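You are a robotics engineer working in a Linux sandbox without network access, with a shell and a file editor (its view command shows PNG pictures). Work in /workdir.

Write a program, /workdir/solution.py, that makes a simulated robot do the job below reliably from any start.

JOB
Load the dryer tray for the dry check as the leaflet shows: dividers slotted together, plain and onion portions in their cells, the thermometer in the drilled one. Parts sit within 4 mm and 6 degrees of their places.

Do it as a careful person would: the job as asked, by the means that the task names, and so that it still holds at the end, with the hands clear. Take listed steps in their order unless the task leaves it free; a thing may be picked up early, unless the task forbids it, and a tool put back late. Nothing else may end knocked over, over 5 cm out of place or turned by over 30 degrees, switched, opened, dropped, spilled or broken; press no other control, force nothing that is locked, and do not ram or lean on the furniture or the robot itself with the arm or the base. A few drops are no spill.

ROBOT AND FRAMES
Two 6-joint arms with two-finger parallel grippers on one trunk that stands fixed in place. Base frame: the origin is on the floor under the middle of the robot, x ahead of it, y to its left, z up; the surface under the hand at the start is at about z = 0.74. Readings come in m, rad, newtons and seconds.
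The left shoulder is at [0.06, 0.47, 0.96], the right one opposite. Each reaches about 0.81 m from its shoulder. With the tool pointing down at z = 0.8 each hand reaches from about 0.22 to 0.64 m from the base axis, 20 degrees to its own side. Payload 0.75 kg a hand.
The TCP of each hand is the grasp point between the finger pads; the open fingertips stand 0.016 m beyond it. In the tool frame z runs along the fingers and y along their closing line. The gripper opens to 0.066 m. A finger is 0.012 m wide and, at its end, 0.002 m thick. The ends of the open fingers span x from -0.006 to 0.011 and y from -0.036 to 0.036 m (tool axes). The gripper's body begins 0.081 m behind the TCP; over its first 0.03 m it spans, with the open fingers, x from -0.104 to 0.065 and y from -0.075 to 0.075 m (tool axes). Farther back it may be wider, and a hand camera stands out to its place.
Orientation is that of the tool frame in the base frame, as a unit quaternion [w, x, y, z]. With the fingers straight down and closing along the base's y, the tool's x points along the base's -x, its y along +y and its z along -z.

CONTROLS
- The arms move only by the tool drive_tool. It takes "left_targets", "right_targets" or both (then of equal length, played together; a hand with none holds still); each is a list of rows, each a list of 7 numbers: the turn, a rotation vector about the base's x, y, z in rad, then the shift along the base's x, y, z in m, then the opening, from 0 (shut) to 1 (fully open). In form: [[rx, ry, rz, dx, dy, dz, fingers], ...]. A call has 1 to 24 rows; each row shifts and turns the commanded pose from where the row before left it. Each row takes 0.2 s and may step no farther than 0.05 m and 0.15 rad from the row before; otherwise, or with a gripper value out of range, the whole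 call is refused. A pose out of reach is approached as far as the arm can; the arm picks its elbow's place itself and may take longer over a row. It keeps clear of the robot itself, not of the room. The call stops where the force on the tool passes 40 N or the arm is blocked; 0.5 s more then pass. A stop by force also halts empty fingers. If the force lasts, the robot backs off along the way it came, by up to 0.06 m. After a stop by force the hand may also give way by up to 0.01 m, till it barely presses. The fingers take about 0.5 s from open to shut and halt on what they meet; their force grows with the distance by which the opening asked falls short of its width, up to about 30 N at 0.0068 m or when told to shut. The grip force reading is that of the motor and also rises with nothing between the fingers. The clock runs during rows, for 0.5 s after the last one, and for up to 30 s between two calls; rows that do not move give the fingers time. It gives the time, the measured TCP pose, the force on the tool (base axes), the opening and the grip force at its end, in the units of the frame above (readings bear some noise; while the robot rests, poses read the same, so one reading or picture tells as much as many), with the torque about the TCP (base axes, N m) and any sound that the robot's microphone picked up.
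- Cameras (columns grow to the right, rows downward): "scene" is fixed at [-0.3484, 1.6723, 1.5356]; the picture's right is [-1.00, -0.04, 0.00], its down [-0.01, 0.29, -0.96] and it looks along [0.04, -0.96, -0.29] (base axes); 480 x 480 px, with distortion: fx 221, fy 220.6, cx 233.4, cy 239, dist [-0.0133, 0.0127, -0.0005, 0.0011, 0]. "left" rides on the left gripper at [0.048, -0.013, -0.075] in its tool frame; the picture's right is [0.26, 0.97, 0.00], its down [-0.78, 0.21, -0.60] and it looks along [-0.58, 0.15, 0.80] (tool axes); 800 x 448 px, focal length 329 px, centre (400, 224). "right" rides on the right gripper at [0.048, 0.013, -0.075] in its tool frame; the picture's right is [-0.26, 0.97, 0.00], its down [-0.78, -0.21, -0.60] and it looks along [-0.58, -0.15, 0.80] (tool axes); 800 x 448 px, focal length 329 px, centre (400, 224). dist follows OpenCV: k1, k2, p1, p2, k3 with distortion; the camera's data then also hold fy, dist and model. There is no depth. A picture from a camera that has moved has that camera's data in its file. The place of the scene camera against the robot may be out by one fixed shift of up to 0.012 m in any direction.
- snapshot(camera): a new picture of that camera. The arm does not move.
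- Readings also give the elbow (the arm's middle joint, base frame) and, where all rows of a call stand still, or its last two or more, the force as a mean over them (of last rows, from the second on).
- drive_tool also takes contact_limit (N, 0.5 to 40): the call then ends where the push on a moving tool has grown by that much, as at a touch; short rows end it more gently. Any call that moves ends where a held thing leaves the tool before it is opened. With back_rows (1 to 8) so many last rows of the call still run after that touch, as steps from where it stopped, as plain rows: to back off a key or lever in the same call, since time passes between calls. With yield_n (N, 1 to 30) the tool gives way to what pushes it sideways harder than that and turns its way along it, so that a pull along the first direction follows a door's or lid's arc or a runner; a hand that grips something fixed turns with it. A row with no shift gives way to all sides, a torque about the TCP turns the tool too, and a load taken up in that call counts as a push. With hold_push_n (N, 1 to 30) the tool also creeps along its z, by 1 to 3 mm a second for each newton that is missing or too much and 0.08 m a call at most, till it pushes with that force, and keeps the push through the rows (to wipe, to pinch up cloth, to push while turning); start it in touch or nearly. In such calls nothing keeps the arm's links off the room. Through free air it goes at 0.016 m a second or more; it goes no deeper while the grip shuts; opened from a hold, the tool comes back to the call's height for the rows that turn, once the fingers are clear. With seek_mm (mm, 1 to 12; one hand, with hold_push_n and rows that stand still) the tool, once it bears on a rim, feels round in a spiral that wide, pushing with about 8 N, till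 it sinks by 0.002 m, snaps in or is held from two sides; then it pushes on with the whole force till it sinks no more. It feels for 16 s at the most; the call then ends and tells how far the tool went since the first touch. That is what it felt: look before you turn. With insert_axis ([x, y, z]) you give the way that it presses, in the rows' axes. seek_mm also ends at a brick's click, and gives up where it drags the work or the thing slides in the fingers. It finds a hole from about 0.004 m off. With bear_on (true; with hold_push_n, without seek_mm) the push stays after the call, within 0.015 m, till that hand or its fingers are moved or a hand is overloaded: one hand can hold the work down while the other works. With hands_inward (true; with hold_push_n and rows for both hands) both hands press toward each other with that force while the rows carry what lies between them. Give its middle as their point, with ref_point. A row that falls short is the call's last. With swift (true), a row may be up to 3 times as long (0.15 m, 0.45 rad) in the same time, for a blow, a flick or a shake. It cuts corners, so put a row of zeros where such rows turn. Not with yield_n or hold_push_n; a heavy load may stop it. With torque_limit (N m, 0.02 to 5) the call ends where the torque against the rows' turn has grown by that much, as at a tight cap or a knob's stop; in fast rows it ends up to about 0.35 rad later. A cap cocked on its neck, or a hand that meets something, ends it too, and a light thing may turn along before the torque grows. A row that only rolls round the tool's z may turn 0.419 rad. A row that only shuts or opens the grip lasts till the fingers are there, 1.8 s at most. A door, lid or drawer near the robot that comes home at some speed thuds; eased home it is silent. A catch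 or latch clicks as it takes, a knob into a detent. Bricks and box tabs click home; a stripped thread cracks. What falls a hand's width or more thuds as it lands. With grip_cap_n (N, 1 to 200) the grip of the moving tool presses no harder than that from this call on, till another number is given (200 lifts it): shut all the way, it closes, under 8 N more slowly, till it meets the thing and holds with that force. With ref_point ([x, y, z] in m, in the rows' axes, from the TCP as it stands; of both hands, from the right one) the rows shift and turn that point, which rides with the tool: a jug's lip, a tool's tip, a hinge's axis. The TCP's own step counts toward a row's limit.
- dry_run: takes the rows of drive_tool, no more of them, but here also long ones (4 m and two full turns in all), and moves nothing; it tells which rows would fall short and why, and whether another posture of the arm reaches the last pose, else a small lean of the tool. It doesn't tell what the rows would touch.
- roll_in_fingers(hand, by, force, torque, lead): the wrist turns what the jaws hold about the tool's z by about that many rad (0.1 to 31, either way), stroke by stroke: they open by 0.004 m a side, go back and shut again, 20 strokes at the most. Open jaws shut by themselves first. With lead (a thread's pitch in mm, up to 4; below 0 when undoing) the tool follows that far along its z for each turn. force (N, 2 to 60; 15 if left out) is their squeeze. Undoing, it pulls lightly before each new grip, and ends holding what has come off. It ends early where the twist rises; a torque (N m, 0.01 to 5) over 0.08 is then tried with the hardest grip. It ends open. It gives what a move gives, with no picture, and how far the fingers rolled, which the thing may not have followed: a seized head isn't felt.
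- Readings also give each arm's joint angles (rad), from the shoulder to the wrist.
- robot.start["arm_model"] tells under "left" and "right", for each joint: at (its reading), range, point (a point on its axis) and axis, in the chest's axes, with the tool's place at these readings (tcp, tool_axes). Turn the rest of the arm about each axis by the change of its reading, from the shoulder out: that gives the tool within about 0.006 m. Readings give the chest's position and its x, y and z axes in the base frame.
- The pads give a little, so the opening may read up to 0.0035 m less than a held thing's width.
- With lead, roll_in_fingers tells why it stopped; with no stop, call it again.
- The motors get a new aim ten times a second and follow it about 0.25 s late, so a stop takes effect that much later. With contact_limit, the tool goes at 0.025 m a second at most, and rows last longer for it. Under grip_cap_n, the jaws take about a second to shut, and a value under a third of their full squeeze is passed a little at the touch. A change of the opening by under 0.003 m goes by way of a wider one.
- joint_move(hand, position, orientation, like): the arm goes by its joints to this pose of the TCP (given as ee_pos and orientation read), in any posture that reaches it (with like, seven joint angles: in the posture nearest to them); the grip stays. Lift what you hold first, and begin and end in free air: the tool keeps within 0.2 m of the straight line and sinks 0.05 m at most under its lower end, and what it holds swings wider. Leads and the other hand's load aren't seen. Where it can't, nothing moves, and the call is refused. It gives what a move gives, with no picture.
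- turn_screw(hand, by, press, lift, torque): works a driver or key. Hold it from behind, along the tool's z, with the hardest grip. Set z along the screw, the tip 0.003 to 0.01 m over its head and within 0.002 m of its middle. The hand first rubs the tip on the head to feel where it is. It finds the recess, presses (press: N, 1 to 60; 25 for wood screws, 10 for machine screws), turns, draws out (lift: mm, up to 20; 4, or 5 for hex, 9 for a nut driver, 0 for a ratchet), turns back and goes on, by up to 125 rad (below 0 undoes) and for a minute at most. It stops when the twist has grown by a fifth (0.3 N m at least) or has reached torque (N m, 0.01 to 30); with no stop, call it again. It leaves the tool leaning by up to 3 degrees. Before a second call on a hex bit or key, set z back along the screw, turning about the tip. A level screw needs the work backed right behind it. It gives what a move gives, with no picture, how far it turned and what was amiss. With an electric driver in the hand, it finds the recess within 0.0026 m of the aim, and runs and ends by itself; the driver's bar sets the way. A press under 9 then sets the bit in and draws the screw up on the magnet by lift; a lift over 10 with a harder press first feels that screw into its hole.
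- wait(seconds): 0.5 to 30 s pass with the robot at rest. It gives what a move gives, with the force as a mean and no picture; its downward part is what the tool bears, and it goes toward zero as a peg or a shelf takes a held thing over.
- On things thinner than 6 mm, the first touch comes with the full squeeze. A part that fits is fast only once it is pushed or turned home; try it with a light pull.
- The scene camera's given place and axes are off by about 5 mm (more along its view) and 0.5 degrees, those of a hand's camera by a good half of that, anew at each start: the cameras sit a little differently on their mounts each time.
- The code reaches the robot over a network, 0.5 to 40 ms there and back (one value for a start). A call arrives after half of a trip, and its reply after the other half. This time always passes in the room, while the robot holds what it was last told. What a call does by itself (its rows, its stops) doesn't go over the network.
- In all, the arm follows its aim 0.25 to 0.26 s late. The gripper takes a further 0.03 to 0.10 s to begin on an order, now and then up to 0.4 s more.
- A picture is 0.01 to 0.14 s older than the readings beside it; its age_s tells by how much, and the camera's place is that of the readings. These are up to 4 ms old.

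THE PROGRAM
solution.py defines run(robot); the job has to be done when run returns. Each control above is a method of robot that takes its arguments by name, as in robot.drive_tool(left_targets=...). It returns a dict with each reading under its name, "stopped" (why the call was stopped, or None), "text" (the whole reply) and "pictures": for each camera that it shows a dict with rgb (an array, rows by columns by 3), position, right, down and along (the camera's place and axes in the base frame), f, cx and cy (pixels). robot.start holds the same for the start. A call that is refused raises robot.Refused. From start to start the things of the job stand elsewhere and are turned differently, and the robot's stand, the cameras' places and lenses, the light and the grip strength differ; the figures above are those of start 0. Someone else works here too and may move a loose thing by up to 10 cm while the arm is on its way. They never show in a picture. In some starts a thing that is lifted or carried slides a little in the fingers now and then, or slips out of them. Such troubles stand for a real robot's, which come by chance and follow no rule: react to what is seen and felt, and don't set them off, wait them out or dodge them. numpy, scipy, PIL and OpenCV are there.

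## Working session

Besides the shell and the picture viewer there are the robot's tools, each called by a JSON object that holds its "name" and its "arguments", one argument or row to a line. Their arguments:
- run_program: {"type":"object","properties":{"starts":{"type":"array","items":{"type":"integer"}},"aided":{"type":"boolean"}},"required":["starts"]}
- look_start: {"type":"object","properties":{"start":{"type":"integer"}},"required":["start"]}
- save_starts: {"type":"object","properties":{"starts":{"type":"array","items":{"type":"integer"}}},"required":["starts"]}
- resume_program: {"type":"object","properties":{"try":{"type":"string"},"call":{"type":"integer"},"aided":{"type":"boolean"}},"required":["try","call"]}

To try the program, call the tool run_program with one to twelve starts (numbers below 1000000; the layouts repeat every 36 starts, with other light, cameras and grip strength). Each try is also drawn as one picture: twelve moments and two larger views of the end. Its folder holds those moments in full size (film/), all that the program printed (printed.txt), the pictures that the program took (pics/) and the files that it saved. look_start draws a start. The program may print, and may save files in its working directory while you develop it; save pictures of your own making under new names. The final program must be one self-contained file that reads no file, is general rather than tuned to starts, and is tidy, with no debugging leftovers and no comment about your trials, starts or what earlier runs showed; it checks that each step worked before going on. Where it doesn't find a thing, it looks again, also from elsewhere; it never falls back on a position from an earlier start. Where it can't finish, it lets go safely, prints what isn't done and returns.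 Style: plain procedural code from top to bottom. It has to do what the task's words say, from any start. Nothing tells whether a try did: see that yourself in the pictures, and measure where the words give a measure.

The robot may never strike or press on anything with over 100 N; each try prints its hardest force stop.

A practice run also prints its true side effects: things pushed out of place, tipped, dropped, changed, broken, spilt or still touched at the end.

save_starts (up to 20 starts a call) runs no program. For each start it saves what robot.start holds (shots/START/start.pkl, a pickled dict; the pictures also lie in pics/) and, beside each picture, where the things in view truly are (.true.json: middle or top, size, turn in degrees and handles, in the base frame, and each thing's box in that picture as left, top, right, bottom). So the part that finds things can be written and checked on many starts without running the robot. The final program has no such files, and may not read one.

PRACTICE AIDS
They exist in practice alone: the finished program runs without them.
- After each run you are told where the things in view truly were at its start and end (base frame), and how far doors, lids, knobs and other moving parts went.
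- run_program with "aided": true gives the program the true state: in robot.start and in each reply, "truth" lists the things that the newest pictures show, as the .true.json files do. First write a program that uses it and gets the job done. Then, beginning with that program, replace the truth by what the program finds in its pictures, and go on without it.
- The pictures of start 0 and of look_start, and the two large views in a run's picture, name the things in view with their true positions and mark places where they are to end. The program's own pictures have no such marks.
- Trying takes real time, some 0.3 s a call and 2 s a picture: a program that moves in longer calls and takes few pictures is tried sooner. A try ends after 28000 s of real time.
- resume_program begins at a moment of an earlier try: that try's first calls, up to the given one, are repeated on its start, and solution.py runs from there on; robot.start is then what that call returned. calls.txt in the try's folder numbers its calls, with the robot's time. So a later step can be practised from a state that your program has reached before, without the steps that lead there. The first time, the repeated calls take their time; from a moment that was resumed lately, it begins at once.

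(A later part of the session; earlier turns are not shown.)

{"name": "run_program", "arguments": {
  "starts": [58,59,60,61,62,64,65,66,67,68,69,87],
  "aided": true
}}

```text
start 58: the program ran to its end; ended at 1081 s after 685 calls; force stops 0; side effects: none; picture: runs/032_start58/film.png
truly, at the start (base frame, m): dryer tray middle [0.528, 0.07, 0.758], turned -90.0 degrees; long divider middle [0.38, 0.07, 0.756], turned -90.0 degrees; cross divider middle [0.282, 0.168, 0.756], turned 83.0 degrees; cross divider middle [0.337, 0.185, 0.756], turned -90.0 degrees; cross divider middle [0.338, -0.045, 0.756], turned -90.0 degrees; plain beef portion middle [0.355, 0.385, 0.759], turned 4.0 degrees; plain beef portion middle [0.412, 0.519, 0.759], turned 48.0 degrees; plain beef portion middle [0.48, 0.385, 0.759], turned -2.0 degrees; plain beef portion middle [0.673, 0.413, 0.756], turned 10.0 degrees; onion beef portion middle [0.348, -0.271, 0.759], turned -88.0 degrees; onion beef portion middle [0.36, -0.418, 0.755], turned -75.0 degrees; onion beef portion middle [0.456, -0.245, 0.759], turned -5.0 degrees; onion beef portion middle [0.463, -0.394, 0.757], turned -137.0 degrees; onion beef portion middle [0.576, -0.245, 0.759], turned 3.0 degrees; drilled onion portion middle [0.576, -0.335, 0.759], turned -2.0 degrees; button thermometer middle [0.58, 0.386, 0.763], turned -14.0 degrees
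truly, at the end (base frame, m): dryer tray middle [0.529, 0.071, 0.758], turned -90.0 degrees; long divider middle [0.528, 0.071, 0.759], turned -90.0 degrees; cross divider middle [0.529, 0.219, 0.759], turned 0.0 degrees; cross divider middle [0.529, 0.12, 0.759], turned 180.0 degrees; cross divider middle [0.529, 0.022, 0.759], turned 1.0 degrees; plain beef portion middle [0.483, 0.268, 0.762], turned 89.0 degrees; plain beef portion middle [0.577, 0.268, 0.762], turned 90.0 degrees; plain beef portion middle [0.576, 0.17, 0.762], turned -90.0 degrees; onion beef portion middle [0.577, -0.124, 0.762], turned -91.0 degrees; onion beef portion middle [0.483, -0.029, 0.762], turned -92.0 degrees; onion beef portion middle [0.483, 0.072, 0.762], turned 90.0 degrees; onion beef portion middle [0.575, -0.026, 0.762], turned -91.0 degrees; onion beef portion middle [0.576, 0.071, 0.762], turned 91.0 degrees; drilled onion portion middle [0.483, -0.125, 0.762], turned 91.0 degrees; green board middle [0.453, 0.07, 0.744], turned -90.0 degrees; thermometer stand middle [0.585, 0.43, 0.758], turned -90.0 degrees
The tray is loaded.
calls 685 pictures 242 real s 1330 cpu 186

start 59: the program ran to its end; ended at 941 s after 596 calls; force stops 0; side effects: none; picture: runs/032_start59/film.png
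truly, at the start (base frame, m): dryer tray middle [0.579, -0.03, 0.758], turned -90.0 degrees; long divider middle [0.43, -0.03, 0.756], turned -90.0 degrees; cross divider middle [0.348, 0.085, 0.756], turned -90.0 degrees; cross divider middle [0.348, -0.145, 0.756], turned -90.0 degrees; cross divider middle [0.388, 0.085, 0.756], turned -90.0 degrees; cross divider middle [0.388, -0.145, 0.756], turned -90.0 degrees; plain beef portion middle [0.352, 0.321, 0.759], turned 142.0 degrees; plain beef portion middle [0.447, 0.491, 0.751], turned 166.0 degrees; plain beef portion middle [0.531, 0.285, 0.759], turned -2.0 degrees; plain beef portion middle [0.574, 0.449, 0.755], turned 10.0 degrees; onion beef portion middle [0.386, -0.345, 0.759], turned 3.0 degrees; onion beef portion middle [0.386, -0.435, 0.759], turned -4.0 degrees; onion beef portion middle [0.506, -0.345, 0.759], turned -5.0 degrees; onion beef portion middle [0.506, -0.435, 0.759], turned 2.0 degrees; onion beef portion middle [0.622, -0.454, 0.759], turned -105.0 degrees; drilled onion portion middle [0.389, -0.509, 0.751], turned 1.0 degrees
truly, at the end (base frame, m): dryer tray middle [0.578, -0.031, 0.758], turned -90.0 degrees; long divider middle [0.579, -0.03, 0.759], turned -90.0 degrees; cross divider middle [0.578, 0.118, 0.759], turned 1.0 degrees; cross divider middle [0.579, -0.08, 0.759], turned 179.0 degrees; cross divider middle [0.578, -0.178, 0.759], turned 0.0 degrees; plain beef portion middle [0.533, 0.166, 0.762], turned 90.0 degrees; plain beef portion middle [0.626, 0.165, 0.762], turned 90.0 degrees; plain beef portion middle [0.533, 0.069, 0.762], turned -90.0 degrees; plain beef portion middle [0.626, 0.066, 0.762], turned -90.0 degrees; onion beef portion middle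 [0.531, -0.129, 0.762], turned -90.0 degrees; onion beef portion middle [0.624, -0.228, 0.762], turned -90.0 degrees; onion beef portion middle [0.531, -0.031, 0.762], turned -91.0 degrees; onion beef portion middle [0.624, -0.13, 0.762], turned -90.0 degrees; onion beef portion middle [0.625, -0.03, 0.762], turned -91.0 degrees; drilled onion portion middle [0.532, -0.227, 0.762], turned -91.0 degrees; button thermometer middle [0.531, -0.228, 0.775], turned 115.0 degrees
The tray is loaded.
calls 596 pictures 180 real s 1135 cpu 134

start 60: the program ran to its end; ended at 1081 s after 689 calls; force stops 0; side effects: none; picture: runs/032_start60/film.png
truly, at the start (base frame, m): dryer tray middle [0.579, -0.03, 0.758], turned -90.0 degrees; long divider middle [0.431, -0.03, 0.756], turned -90.0 degrees; cross divider middle [0.347, 0.085, 0.756], turned -90.0 degrees; cross divider middle [0.348, -0.145, 0.756], turned -90.0 degrees; cross divider middle [0.387, 0.085, 0.756], turned -90.0 degrees; cross divider middle [0.388, -0.145, 0.756], turned -90.0 degrees; plain beef portion middle [0.405, 0.285, 0.759], turned 4.0 degrees; plain beef portion middle [0.376, 0.438, 0.757], turned 148.0 degrees; plain beef portion middle [0.514, 0.295, 0.759], turned -66.0 degrees; plain beef portion middle [0.517, 0.428, 0.758], turned -84.0 degrees; onion beef portion middle [0.352, -0.333, 0.759], turned -62.0 degrees; onion beef portion middle [0.386, -0.435, 0.759], turned -4.0 degrees; onion beef portion middle [0.618, -0.393, 0.759], turned 80.0 degrees; onion beef portion middle [0.503, -0.352, 0.759], turned 10.0 degrees; onion beef portion middle [0.425, -0.543, 0.751], turned -38.0 degrees; drilled onion portion middle [0.635, -0.519, 0.751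], turned 179.0 degrees
truly, at the end (base frame, m): dryer tray middle [0.578, -0.03, 0.758], turned -90.0 degrees; long divider middle [0.58, -0.03, 0.759], turned -90.0 degrees; cross divider middle [0.58, 0.018, 0.759], turned 1.0 degrees; cross divider middle [0.58, 0.118, 0.759], turned 1.0 degrees; cross divider middle [0.579, -0.079, 0.759], turned 180.0 degrees; cross divider middle [0.579, -0.177, 0.759], turned 0.0 degrees; plain beef portion middle [0.624, 0.167, 0.762], turned -90.0 degrees; plain beef portion middle [0.533, 0.165, 0.762], turned -90.0 degrees; plain beef portion middle [0.625, 0.07, 0.762], turned -90.0 degrees; onion beef portion middle [0.625, -0.227, 0.762], turned 90.0 degrees; onion beef portion middle [0.531, -0.129, 0.762], turned 90.0 degrees; onion beef portion middle [0.625, -0.029, 0.762], turned 90.0 degrees; onion beef portion middle [0.531, -0.031, 0.762], turned 90.0 degrees; onion beef portion middle [0.625, -0.128, 0.762], turned 91.0 degrees; drilled onion portion middle [0.531, -0.226, 0.762], turned -90.0 degrees; button thermometer middle [0.533, -0.227, 0.775], turned 70.0 degrees
The tray is loaded.
calls 689 pictures 226 real s 1285 cpu 159

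start 61: the program ran to its end; ended at 928 s after 570 calls; force stops 0; side effects: none; picture: runs/032_start61/film.png
truly, at the start (base frame, m): dryer tray middle [0.529, -0.03, 0.758], turned -90.0 degrees; long divider middle [0.381, -0.03, 0.756], turned -90.0 degrees; cross divider middle [0.297, 0.085, 0.756], turned -90.0 degrees; cross divider middle [0.287, -0.16, 0.756], turned 83.0 degrees; cross divider middle [0.338, 0.085, 0.756], turned -90.0 degrees; cross divider middle [0.338, -0.145, 0.756], turned -90.0 degrees; plain beef portion middle [0.356, 0.285, 0.759], turned 4.0 degrees; plain beef portion middle [0.488, 0.285, 0.759], turned -14.0 degrees; plain beef portion middle [0.623, 0.412, 0.759], turned -158.0 degrees; plain beef portion middle [0.48, 0.399, 0.759], turned -4.0 degrees; onion beef portion middle [0.336, -0.345, 0.759], turned 3.0 degrees; onion beef portion middle [0.336, -0.435, 0.759], turned -4.0 degrees; onion beef portion middle [0.447, -0.426, 0.759], turned 88.0 degrees; onion beef portion middle [0.333, -0.538, 0.751], turned 10.0 degrees; onion beef portion middle [0.514, -0.564, 0.751], turned -3.0 degrees; drilled onion portion middle [0.592, -0.396, 0.759], turned 145.0 degrees
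truly, at the end (base frame, m): dryer tray middle [0.529, -0.03, 0.758], turned -90.0 degrees; long divider middle [0.529, -0.03, 0.759], turned -90.0 degrees; cross divider middle [0.528, -0.177, 0.759], turned -180.0 degrees; cross divider middle [0.529, 0.02, 0.759], turned 0.0 degrees; plain beef portion middle [0.483, 0.167, 0.762], turned -90.0 degrees; plain beef portion middle [0.481, 0.068, 0.762], turned -91.0 degrees; plain beef portion middle [0.576, 0.068, 0.762], turned 90.0 degrees; plain beef portion middle [0.576, 0.166, 0.762], turned -90.0 degrees; onion beef portion middle [0.484, -0.128, 0.762], turned -90.0 degrees; onion beef portion middle [0.576, -0.127, 0.762], turned 90.0 degrees; onion beef portion middle [0.577, -0.226, 0.762], turned -90.0 degrees; onion beef portion middle [0.576, -0.029, 0.762], turned 89.0 degrees; drilled onion portion middle [0.483, -0.226, 0.762], turned -90.0 degrees; button thermometer middle [0.484, -0.227, 0.775], turned -56.0 degrees; green board middle [0.453, -0.03, 0.744], turned -90.0 degrees; thermometer stand middle [0.586, 0.33, 0.758], turned -90.0 degrees
The tray is loaded.
calls 570 pictures 176 real s 1079 cpu 126

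start 62: the program ran to its end; ended at 1237 s after 816 calls; force stops 0; side effects: none; picture: runs/032_start62/film.png
truly, at the start (base frame, m): dryer tray middle [0.579, 0.02, 0.758], turned -90.0 degrees; long divider middle [0.431, 0.02, 0.756], turned -90.0 degrees; cross divider middle [0.348, 0.135, 0.756], turned -90.0 degrees; cross divider middle [0.348, -0.095, 0.756], turned -90.0 degrees; cross divider middle [0.388, 0.135, 0.756], turned -90.0 degrees; cross divider middle [0.388, -0.095, 0.756], turned -90.0 degrees; plain beef portion middle [0.346, 0.313, 0.759], turned -4.0 degrees; plain beef portion middle [0.438, 0.476, 0.758], turned 154.0 degrees; plain beef portion middle [0.531, 0.335, 0.759], turned -2.0 degrees; plain beef portion middle [0.604, 0.481, 0.758], turned 113.0 degrees; onion beef portion middle [0.386, -0.295, 0.759], turned 3.0 degrees; onion beef portion middle [0.367, -0.436, 0.758], turned 59.0 degrees; onion beef portion middle [0.506, -0.295, 0.759], turned -5.0 degrees; onion beef portion middle [0.5, -0.471, 0.755], turned 149.0 degrees; onion beef portion middle [0.626, -0.295, 0.759], turned 3.0 degrees; drilled onion portion middle [0.647, -0.438, 0.758], turned 98.0 degrees
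truly, at the end (base frame, m): dryer tray middle [0.58, 0.022, 0.758], turned -89.0 degrees; long divider middle [0.581, 0.023, 0.759], turned -90.0 degrees; cross divider middle [0.58, 0.17, 0.759], turned 179.0 degrees; cross divider middle [0.581, -0.124, 0.759], turned 0.0 degrees; cross divider middle [0.581, 0.073, 0.759], turned 0.0 degrees; plain beef portion middle [0.531, 0.218, 0.762], turned 91.0 degrees; plain beef portion middle [0.625, 0.22, 0.762], turned 91.0 degrees; plain beef portion middle [0.627, 0.12, 0.762], turned 90.0 degrees; onion beef portion middle [0.533, -0.076, 0.762], turned -90.0 degrees; onion beef portion middle [0.628, -0.176, 0.762], turned 90.0 degrees; onion beef portion middle [0.535, 0.022, 0.762], turned 90.0 degrees; onion beef portion middle [0.627, -0.076, 0.762], turned 91.0 degrees; onion beef portion middle [0.626, 0.022, 0.762], turned 90.0 degrees; drilled onion portion middle [0.535, -0.177, 0.762], turned 91.0 degrees; button thermometer middle [0.535, -0.176, 0.775], turned 61.0 degrees; green board middle [0.503, 0.02, 0.744], turned -90.0 degrees
The tray is loaded.
calls 816 pictures 239 real s 1395 cpu 166

start 64: the program ran to its end; ended at 1048 s after 654 calls; force stops 0; side effects: none; picture: runs/032_start64/film.png
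truly, at the start (base frame, m): dryer tray middle [0.529, 0.02, 0.758], turned -90.0 degrees; long divider middle [0.381, 0.02, 0.756], turned -90.0 degrees; cross divider middle [0.298, 0.135, 0.756], turned -90.0 degrees; cross divider middle [0.298, -0.095, 0.756], turned -90.0 degrees; cross divider middle [0.338, 0.135, 0.756], turned -90.0 degrees; cross divider middle [0.338, -0.095, 0.756], turned -90.0 degrees; plain beef portion middle [0.322, 0.332, 0.759], turned -159.0 degrees; plain beef portion middle [0.331, 0.476, 0.758], turned 9.0 degrees; plain beef portion middle [0.521, 0.532, 0.751], turned 13.0 degrees; plain beef portion middle [0.492, 0.378, 0.759], turned 17.0 degrees; onion beef portion middle [0.336, -0.295, 0.759], turned 3.0 degrees; onion beef portion middle [0.328, -0.411, 0.759], turned -96.0 degrees; onion beef portion middle [0.593, -0.448, 0.757], turned 106.0 degrees; onion beef portion middle [0.456, -0.385, 0.759], turned 2.0 degrees; onion beef portion middle [0.576, -0.295, 0.759], turned 3.0 degrees; drilled onion portion middle [0.427, -0.492, 0.751], turned 12.0 degrees
truly, at the end (base frame, m): dryer tray middle [0.529, 0.021, 0.758], turned -90.0 degrees; long divider middle [0.53, 0.022, 0.759], turned -89.0 degrees; cross divider middle [0.528, 0.17, 0.759], turned -180.0 degrees; cross divider middle [0.532, -0.125, 0.759], turned 0.0 degrees; cross divider middle [0.53, 0.072, 0.759], turned 2.0 degrees; cross divider middle [0.53, -0.027, 0.759], turned -179.0 degrees; plain beef portion middle [0.576, 0.218, 0.762], turned 91.0 degrees; plain beef portion middle [0.482, 0.218, 0.762], turned 90.0 degrees; plain beef portion middle [0.483, 0.119, 0.762], turned -90.0 degrees; plain beef portion middle [0.576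, 0.121, 0.762], turned 92.0 degrees; onion beef portion middle [0.484, -0.075, 0.762], turned -90.0 degrees; onion beef portion middle [0.577, -0.174, 0.762], turned -89.0 degrees; onion beef portion middle [0.576, 0.022, 0.762], turned -89.0 degrees; onion beef portion middle [0.577, -0.074, 0.762], turned 90.0 degrees; onion beef portion middle [0.483, 0.02, 0.762], turned 89.0 degrees; drilled onion portion middle [0.483, -0.175, 0.762], turned 90.0 degrees
The tray is loaded.
calls 654 pictures 203 real s 1227 cpu 149

start 65: the program ran to its end; ended at 1055 s after 666 calls; force stops 0; side effects: none; picture: runs/032_start65/film.png
truly, at the start (base frame, m): dryer tray middle [0.579, 0.07, 0.758], turned -90.0 degrees; long divider middle [0.43, 0.07, 0.756], turned -90.0 degrees; cross divider middle [0.348, 0.185, 0.756], turned -90.0 degrees; cross divider middle [0.348, -0.045, 0.756], turned -90.0 degrees; cross divider middle [0.388, 0.185, 0.756], turned -90.0 degrees; cross divider middle [0.388, -0.045, 0.756], turned -90.0 degrees; plain beef portion middle [0.406, 0.385, 0.759], turned 4.0 degrees; plain beef portion middle [0.406, 0.475, 0.759], turned -3.0 degrees; plain beef portion middle [0.531, 0.385, 0.759], turned -2.0 degrees; plain beef portion middle [0.529, 0.523, 0.759], turned -68.0 degrees; onion beef portion middle [0.374, -0.252, 0.759], turned -100.0 degrees; onion beef portion middle [0.348, -0.427, 0.751], turned 164.0 degrees; onion beef portion middle [0.607, -0.461, 0.751], turned -175.0 degrees; onion beef portion middle [0.471, -0.397, 0.757], turned 136.0 degrees; onion beef portion middle [0.626, -0.245, 0.759], turned 3.0 degrees; drilled onion portion middle [0.626, -0.335, 0.759], turned -2.0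 degrees
truly, at the end (base frame, m): dryer tray middle [0.578, 0.071, 0.758], turned -90.0 degrees; long divider middle [0.579, 0.072, 0.759], turned -90.0 degrees; cross divider middle [0.579, 0.22, 0.759], turned 180.0 degrees; cross divider middle [0.578, 0.122, 0.759], turned -180.0 degrees; cross divider middle [0.578, 0.024, 0.759], turned 0.0 degrees; plain beef portion middle [0.625, 0.268, 0.762], turned 90.0 degrees; plain beef portion middle [0.532, 0.268, 0.762], turned -90.0 degrees; plain beef portion middle [0.625, 0.17, 0.762], turned -90.0 degrees; plain beef portion middle [0.531, 0.17, 0.762], turned -89.0 degrees; onion beef portion middle [0.531, -0.026, 0.762], turned -91.0 degrees; onion beef portion middle [0.626, -0.125, 0.762], turned 89.0 degrees; onion beef portion middle [0.53, 0.071, 0.762], turned -91.0 degrees; onion beef portion middle [0.624, -0.026, 0.762], turned -90.0 degrees; onion beef portion middle [0.624, 0.071, 0.762], turned 90.0 degrees; drilled onion portion middle [0.529, -0.127, 0.762], turned -90.0 degrees; button thermometer middle [0.531, -0.127, 0.775], turned -117.0 degrees
The tray is loaded.
calls 666 pictures 206 real s 1145 cpu 145

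start 66: the program ran to its end; ended at 1712 s after 850 calls; force stops 0; side effects: none; picture: runs/032_start66/film.png
truly, at the start (base frame, m): dryer tray middle [0.529, 0.02, 0.758], turned -90.0 degrees; long divider middle [0.381, 0.02, 0.756], turned -90.0 degrees; cross divider middle [0.298, 0.135, 0.756], turned -90.0 degrees; cross divider middle [0.298, -0.095, 0.756], turned -90.0 degrees; cross divider middle [0.338, 0.135, 0.756], turned -90.0 degrees; cross divider middle [0.336, -0.084, 0.756], turned -89.0 degrees; plain beef portion middle [0.306, 0.332, 0.759], turned -174.0 degrees; plain beef portion middle [0.313, 0.476, 0.758], turned -11.0 degrees; plain beef portion middle [0.481, 0.335, 0.759], turned -2.0 degrees; plain beef portion middle [0.45, 0.444, 0.759], turned 159.0 degrees; onion beef portion middle [0.381, -0.495, 0.751], turned 90.0 degrees; onion beef portion middle [0.336, -0.385, 0.759], turned -4.0 degrees; onion beef portion middle [0.456, -0.295, 0.759], turned -5.0 degrees; onion beef portion middle [0.456, -0.385, 0.759], turned 2.0 degrees; onion beef portion middle [0.576, -0.295, 0.759], turned 3.0 degrees; drilled onion portion middle [0.579, -0.415, 0.759], turned 131.0 degrees
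truly, at the end (base frame, m): dryer tray middle [0.529, 0.021, 0.758], turned -90.0 degrees; long divider middle [0.532, 0.022, 0.759], turned -90.0 degrees; cross divider middle [0.532, -0.126, 0.759], turned 2.0 degrees; cross divider middle [0.531, -0.027, 0.759], turned -180.0 degrees; cross divider middle [0.531, 0.071, 0.759], turned 0.0 degrees; plain beef portion middle [0.575, 0.218, 0.762], turned -89.0 degrees; plain beef portion middle [0.483, 0.218, 0.762], turned 90.0 degrees; plain beef portion middle [0.483, 0.12, 0.762], turned 91.0 degrees; onion beef portion middle [0.579, -0.176, 0.762], turned -90.0 degrees; onion beef portion middle [0.482, 0.019, 0.762], turned 90.0 degrees; onion beef portion middle [0.576, -0.077, 0.762], turned 90.0 degrees; drilled onion portion middle [0.485, -0.175, 0.762], turned 90.0 degrees; button thermometer middle [0.484, -0.176, 0.775], turned 127.0 degrees; green board middle [0.453, 0.02, 0.744], turned -90.0 degrees; thermometer stand middle [0.586, 0.38, 0.758], turned -90.0 degrees
Trouble: the portion is not where it was
Trouble: the portion does not go down into its place
The tray is loaded.
calls 850 pictures 227 real s 1699 cpu 171

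start 67: the program ran to its end; ended at 1058 s after 638 calls; force stops 0; side effects: none; picture: runs/032_start67/film.png
truly, at the start (base frame, m): dryer tray middle [0.528, 0.02, 0.758], turned -90.0 degrees; long divider middle [0.38, 0.02, 0.756], turned -90.0 degrees; cross divider middle [0.297, 0.135, 0.756], turned -90.0 degrees; cross divider middle [0.297, -0.095, 0.756], turned -90.0 degrees; cross divider middle [0.337, 0.135, 0.756], turned -90.0 degrees; cross divider middle [0.337, -0.095, 0.756], turned -90.0 degrees; plain beef portion middle [0.305, 0.323, 0.759], turned 73.0 degrees; plain beef portion middle [0.299, 0.479, 0.757], turned -1.0 degrees; plain beef portion middle [0.677, 0.413, 0.755], turned 5.0 degrees; plain beef portion middle [0.457, 0.513, 0.755], turned 40.0 degrees; onion beef portion middle [0.396, -0.504, 0.751], turned 24.0 degrees; onion beef portion middle [0.289, -0.452, 0.756], turned -80.0 degrees; onion beef portion middle [0.42, -0.342, 0.759], turned 24.0 degrees; onion beef portion middle [0.304, -0.277, 0.759], turned 111.0 degrees; onion beef portion middle [0.576, -0.295, 0.759], turned 3.0 degrees; drilled onion portion middle [0.6, -0.398, 0.759], turned 49.0 degrees
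truly, at the end (base frame, m): dryer tray middle [0.53, 0.02, 0.758], turned -90.0 degrees; long divider middle [0.529, 0.02, 0.759], turned -90.0 degrees; cross divider middle [0.529, 0.168, 0.759], turned -179.0 degrees; cross divider middle [0.53, -0.128, 0.759], turned -180.0 degrees; cross divider middle [0.529, 0.07, 0.759], turned 0.0 degrees; cross divider middle [0.529, -0.029, 0.759], turned -180.0 degrees; plain beef portion middle [0.577, 0.217, 0.762], turned 91.0 degrees; plain beef portion middle [0.299, 0.481, 0.769], turned 0.0 degrees; plain beef portion middle [0.577, 0.12, 0.762], turned -89.0 degrees; plain beef portion middle [0.483, 0.118, 0.762], turned 90.0 degrees; onion beef portion middle [0.396, -0.504, 0.751], turned 24.0 degrees; onion beef portion middle [0.289, -0.452, 0.756], turned -80.0 degrees; onion beef portion middle [0.42, -0.342, 0.759], turned 24.0 degrees; onion beef portion middle [0.304, -0.277, 0.759], turned 111.0 degrees; onion beef portion middle [0.576, -0.295, 0.759], turned 3.0 degrees; drilled onion portion middle [0.6, -0.398, 0.759], turned 49.0 degrees
Trouble: the cross is not where it was
Trouble: the portion is not in the fingers
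Trouble: the portion is not where it was
Trouble: cannot find every portion
Trouble: cannot find every portion
Trouble: no plain one is left
Trouble: no plain one is left
Trouble: no plain one is left
Trouble: no plain one is left
Trouble: no plain one is left
Trouble: no plain one is left
Trouble: no plain one is left
Trouble: no plain one is left
Trouble: no plain one is left
Trouble: no plain one is left
Trouble: no plain one is left
Not done: 1 plain portion(s) not in place; 5 onion portion(s) not in place; 1 drilled portion(s) not in place; the tray not back in its place; the thermometer not seen standing in its hole.
calls 638 pictures 285 real s 1320 cpu 246

start 68: the program ran to its end; ended at 1217 s after 765 calls; force stops 0; side effects: none; picture: runs/032_start68/film.png
truly, at the start (base frame, m): dryer tray middle [0.529, 0.02, 0.758], turned -90.0 degrees; long divider middle [0.381, 0.02, 0.756], turned -90.0 degrees; cross divider middle [0.298, 0.135, 0.756], turned -90.0 degrees; cross divider middle [0.298, -0.095, 0.756], turned -90.0 degrees; cross divider middle [0.338, 0.135, 0.756], turned -90.0 degrees; cross divider middle [0.338, -0.095, 0.756], turned -90.0 degrees; plain beef portion middle [0.367, 0.337, 0.759], turned 170.0 degrees; plain beef portion middle [0.357, 0.552, 0.751], turned -19.0 degrees; plain beef portion middle [0.501, 0.353, 0.759], turned -76.0 degrees; plain beef portion middle [0.48, 0.493, 0.756], turned -98.0 degrees; onion beef portion middle [0.336, -0.295, 0.759], turned 3.0 degrees; onion beef portion middle [0.331, -0.437, 0.758], turned 30.0 degrees; onion beef portion middle [0.456, -0.295, 0.759], turned -5.0 degrees; onion beef portion middle [0.438, -0.469, 0.755], turned 102.0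 degrees; onion beef portion middle [0.576, -0.295, 0.759], turned 3.0 degrees; drilled onion portion middle [0.552, -0.398, 0.759], turned -162.0 degrees
truly, at the end (base frame, m): dryer tray middle [0.528, 0.021, 0.758], turned -90.0 degrees; long divider middle [0.53, 0.021, 0.759], turned -90.0 degrees; cross divider middle [0.53, -0.127, 0.759], turned 180.0 degrees; cross divider middle [0.53, 0.07, 0.759], turned -179.0 degrees; plain beef portion middle [0.576, 0.219, 0.762], turned 90.0 degrees; plain beef portion middle [0.482, 0.219, 0.762], turned -90.0 degrees; plain beef portion middle [0.576, 0.12, 0.762], turned -90.0 degrees; plain beef portion middle [0.485, 0.119, 0.762], turned 90.0 degrees; onion beef portion middle [0.484, -0.077, 0.762], turned -91.0 degrees; onion beef portion middle [0.574, -0.176, 0.762], turned 89.0 degrees; onion beef portion middle [0.482, 0.02, 0.762], turned 90.0 degrees; onion beef portion middle [0.577, -0.076, 0.762], turned -90.0 degrees; onion beef portion middle [0.574, 0.02, 0.762], turned 90.0 degrees; drilled onion portion middle [0.481, -0.176, 0.762], turned -90.0 degrees; button thermometer middle [0.482, -0.176, 0.775], turned 135.0 degrees; green board middle [0.453, 0.02, 0.744], turned -90.0 degrees
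The tray is loaded.
calls 765 pictures 237 real s 1443 cpu 198

start 69: the program ran to its end; ended at 1327 s after 859 calls; force stops 0; side effects: none; picture: runs/032_start69/film.png
truly, at the start (base frame, m): dryer tray middle [0.579, -0.03, 0.758], turned -90.0 degrees; long divider middle [0.431, -0.03, 0.756], turned -90.0 degrees; cross divider middle [0.347, 0.085, 0.756], turned -90.0 degrees; cross divider middle [0.348, -0.145, 0.756], turned -90.0 degrees; cross divider middle [0.387, 0.085, 0.756], turned -90.0 degrees; cross divider middle [0.388, -0.145, 0.756], turned -90.0 degrees; plain beef portion middle [0.345, 0.249, 0.759], turned -176.0 degrees; plain beef portion middle [0.369, 0.438, 0.757], turned 40.0 degrees; plain beef portion middle [0.53, 0.285, 0.759], turned -2.0 degrees; plain beef portion middle [0.538, 0.395, 0.759], turned -95.0 degrees; onion beef portion middle [0.386, -0.345, 0.759], turned 3.0 degrees; onion beef portion middle [0.414, -0.475, 0.759], turned -109.0 degrees; onion beef portion middle [0.506, -0.345, 0.759], turned -5.0 degrees; onion beef portion middle [0.521, -0.467, 0.759], turned -56.0 degrees; onion beef portion middle [0.644, -0.377, 0.759], turned 114.0 degrees; drilled onion portion middle [0.634, -0.537, 0.751], turned 2.0 degrees
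truly, at the end (base frame, m): dryer tray middle [0.578, -0.031, 0.758], turned -90.0 degrees; long divider middle [0.579, -0.032, 0.759], turned -90.0 degrees; cross divider middle [0.579, -0.18, 0.759], turned 0.0 degrees; cross divider middle [0.578, 0.116, 0.759], turned 0.0 degrees; plain beef portion middle [0.623, 0.166, 0.762], turned 91.0 degrees; plain beef portion middle [0.531, 0.066, 0.762], turned -90.0 degrees; plain beef portion middle [0.623, 0.067, 0.762], turned -90.0 degrees; onion beef portion middle [0.628, -0.227, 0.762], turned -90.0 degrees; onion beef portion middle [0.532, -0.131, 0.762], turned 90.0 degrees; onion beef portion middle [0.627, -0.129, 0.762], turned -90.0 degrees; onion beef portion middle [0.53, -0.031, 0.762], turned -91.0 degrees; onion beef portion middle [0.624, -0.03, 0.762], turned -90.0 degrees; drilled onion portion middle [0.532, -0.23, 0.762], turned -90.0 degrees; button thermometer middle [0.532, -0.231, 0.775], turned 122.0 degrees; green board middle [0.503, -0.03, 0.744], turned -90.0 degrees; thermometer stand middle [0.635, 0.33, 0.758], turned -90.0 degrees
Trouble: the cross is not where it was
Trouble: the long does not go down into its place
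The tray is loaded.
calls 859 pictures 255 real s 1486 cpu 175

start 87: the program ran to its end; ended at 2551 s after 1463 calls; force stops 1, the hardest at 40 N; side effects: none; picture: runs/032_start87/film.png
truly, at the start (base frame, m): dryer tray middle [0.629, 0.07, 0.758], turned -90.0 degrees; long divider middle [0.48, 0.07, 0.756], turned -90.0 degrees; cross divider middle [0.397, 0.185, 0.756], turned -90.0 degrees; cross divider middle [0.397, -0.045, 0.756], turned -90.0 degrees; cross divider middle [0.437, 0.185, 0.756], turned -90.0 degrees; cross divider middle [0.437, -0.045, 0.756], turned -90.0 degrees; plain beef portion middle [0.5, 0.432, 0.759], turned 97.0 degrees; plain beef portion middle [0.506, 0.592, 0.751], turned 134.0 degrees; plain beef portion middle [0.594, 0.401, 0.759], turned 177.0 degrees; plain beef portion middle [0.775, 0.469, 0.755], turned -54.0 degrees; onion beef portion middle [0.436, -0.245, 0.759], turned 3.0 degrees; onion beef portion middle [0.485, -0.445, 0.751], turned 30.0 degrees; onion beef portion middle [0.556, -0.245, 0.759], turned -5.0 degrees; onion beef portion middle [0.556, -0.335, 0.759], turned 2.0 degrees; onion beef portion middle [0.695, -0.337, 0.759], turned -88.0 degrees; drilled onion portion middle [0.618, -0.448, 0.751], turned -24.0 degrees
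truly, at the end (base frame, m): dryer tray middle [0.63, 0.074, 0.758], turned -89.0 degrees; long divider middle [0.631, 0.074, 0.759], turned -90.0 degrees; cross divider middle [0.63, 0.222, 0.759], turned -1.0 degrees; cross divider middle [0.631, -0.075, 0.759], turned 180.0 degrees; cross divider middle [0.633, 0.11, 0.774], turned -175.0 degrees; plain beef portion middle [0.676, 0.27, 0.762], turned 90.0 degrees; plain beef portion middle [0.581, 0.166, 0.762], turned 91.0 degrees; plain beef portion middle [0.679, 0.167, 0.762], turned -90.0 degrees; plain beef portion middle [0.58, 0.273, 0.762], turned -90.0 degrees; onion beef portion middle [0.433, -0.245, 0.759], turned 3.0 degrees; onion beef portion middle [0.681, 0.077, 0.762], turned 90.0 degrees; onion beef portion middle [0.584, 0.071, 0.762], turned 93.0 degrees; onion beef portion middle [0.688, -0.027, 0.762], turned 91.0 degrees; onion beef portion middle [0.695, -0.337, 0.759], turned -88.0 degrees; drilled onion portion middle [0.618, -0.448, 0.751], turned -24.0 degrees; button thermometer middle [0.651, 0.607, 0.76], turned -24.0 degrees
Trouble: the portion does not go down into its place
Trouble: no cross one can be brought to its place
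Trouble: the fingers are held up on their way to the cross
Trouble: a move was stopped: stopped in row 3 (right hand): the force on the tool passed its limit at 40 N (the readings are from after the stop); the commanded pose is now the measured one
Trouble: the cross is not where it was
Trouble: cannot find every cross
Trouble: cannot find every cross
Trouble: cannot find every cross
Trouble: cannot find every cross
Trouble: cannot find every cross
Trouble: cannot find every cross
Trouble: cannot find every cross
Trouble: cannot find every cross
Trouble: cannot find every cross
Trouble: cannot find every cross
Trouble: cannot find every cross
Not done: 1 cross divider(s) not in place; 2 plain portion(s) not in place; 4 onion portion(s) not in place; 1 drilled portion(s) not in place; the tray not back in its place; the thermometer not seen standing in its hole.
calls 1463 pictures 664 real s 2998 cpu 820
```

```bash
cd /workdir && ls && wc -l src/*.py && cat build.sh nt.sh && ls -d */ | head -50
```

```text
all2.sh
an1.py
an2.py
an3.py
build.sh
c54.py
col1.py
cr.py
ed.py
exp1.py
exp2.py
fg1.py
fg2.py
fg3.py
fg4.py
fin.py
fit1.py
fit2.py
fit7.txt
fr1.py
fr2.py
fr3.py
fr4.py
fr5.py
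geo.py
j1.py
j2.py
j3.py
jl.py
k2.py
kin.py
ks.py
ks2.py
ks3.py
ks4.py
lf.py
lib0.py
mm.py
mont.py
nt.sh
o1.py
o10.py
o11.py
o12.py
o13.py
o14.py
o15.py
o2.py
o3.py
o4.py
o5.py
o6.py
o7.py
o8.py
o9.py
off.py
ov.py
p1.py
pics
plot.py
pm.py
q1.py
q2.py
q3.py
q4.py
q5.py
q6.py
q7.py
rp.py
runs
sh1.py
shots
solution.py
src
src_bak1
src_bak2
src_bak3
src_bak4
st1.py
start0
sv.py
tab.py
tab2.py
tab3.py
v
vis0.py
wl.py
    73 src/a_base.py
   237 src/b_arm.py
   106 src/c_things.py
   262 src/d_see.py
   129 src/e_find.py
   178 src/ef_thermo.py
   263 src/f_plan.py
   198 src/g_look.py
   292 src/h_handle.py
   216 src/k_job.py
    85 src/m_run.py
    25 src/t_div.py
    30 src/t_drag.py
     7 src/t_job.py
     7 src/t_leaf.py
    25 src/t_m2.py
    18 src/t_m3.py
    23 src/t_motion.py
    24 src/t_push.py
    12 src/t_survey.py
    17 src/t_th.py
    19 src/t_trim.py
    82 src/z_dev.py
  2328 total
#!/bin/sh
# build.sh test_file : library parts + dev harness + test
cd /workdir/src && cat $(ls [a-s]_*.py ef_*.py | sort) z_dev.py "$@" > ../solution.py && python -c "import ast;ast.parse(open('/workdir/solution.py').read())"
#!/bin/sh
# compact notes
grep -v -E "checkpoint|aslant|level|^[0-9]+ (down|entry|shut|things)" runs/$1*/notes.txt | sed -e 's/ 0\.0/ 0/g; s/ -0\.0/ 0/g; s/est-true/e/; s/seen //; s/| true/|/' | cut -c1-140
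pics/
runs/
shots/
src/
src_bak1/
src_bak2/
src_bak3/
src_bak4/
start0/
v/
```

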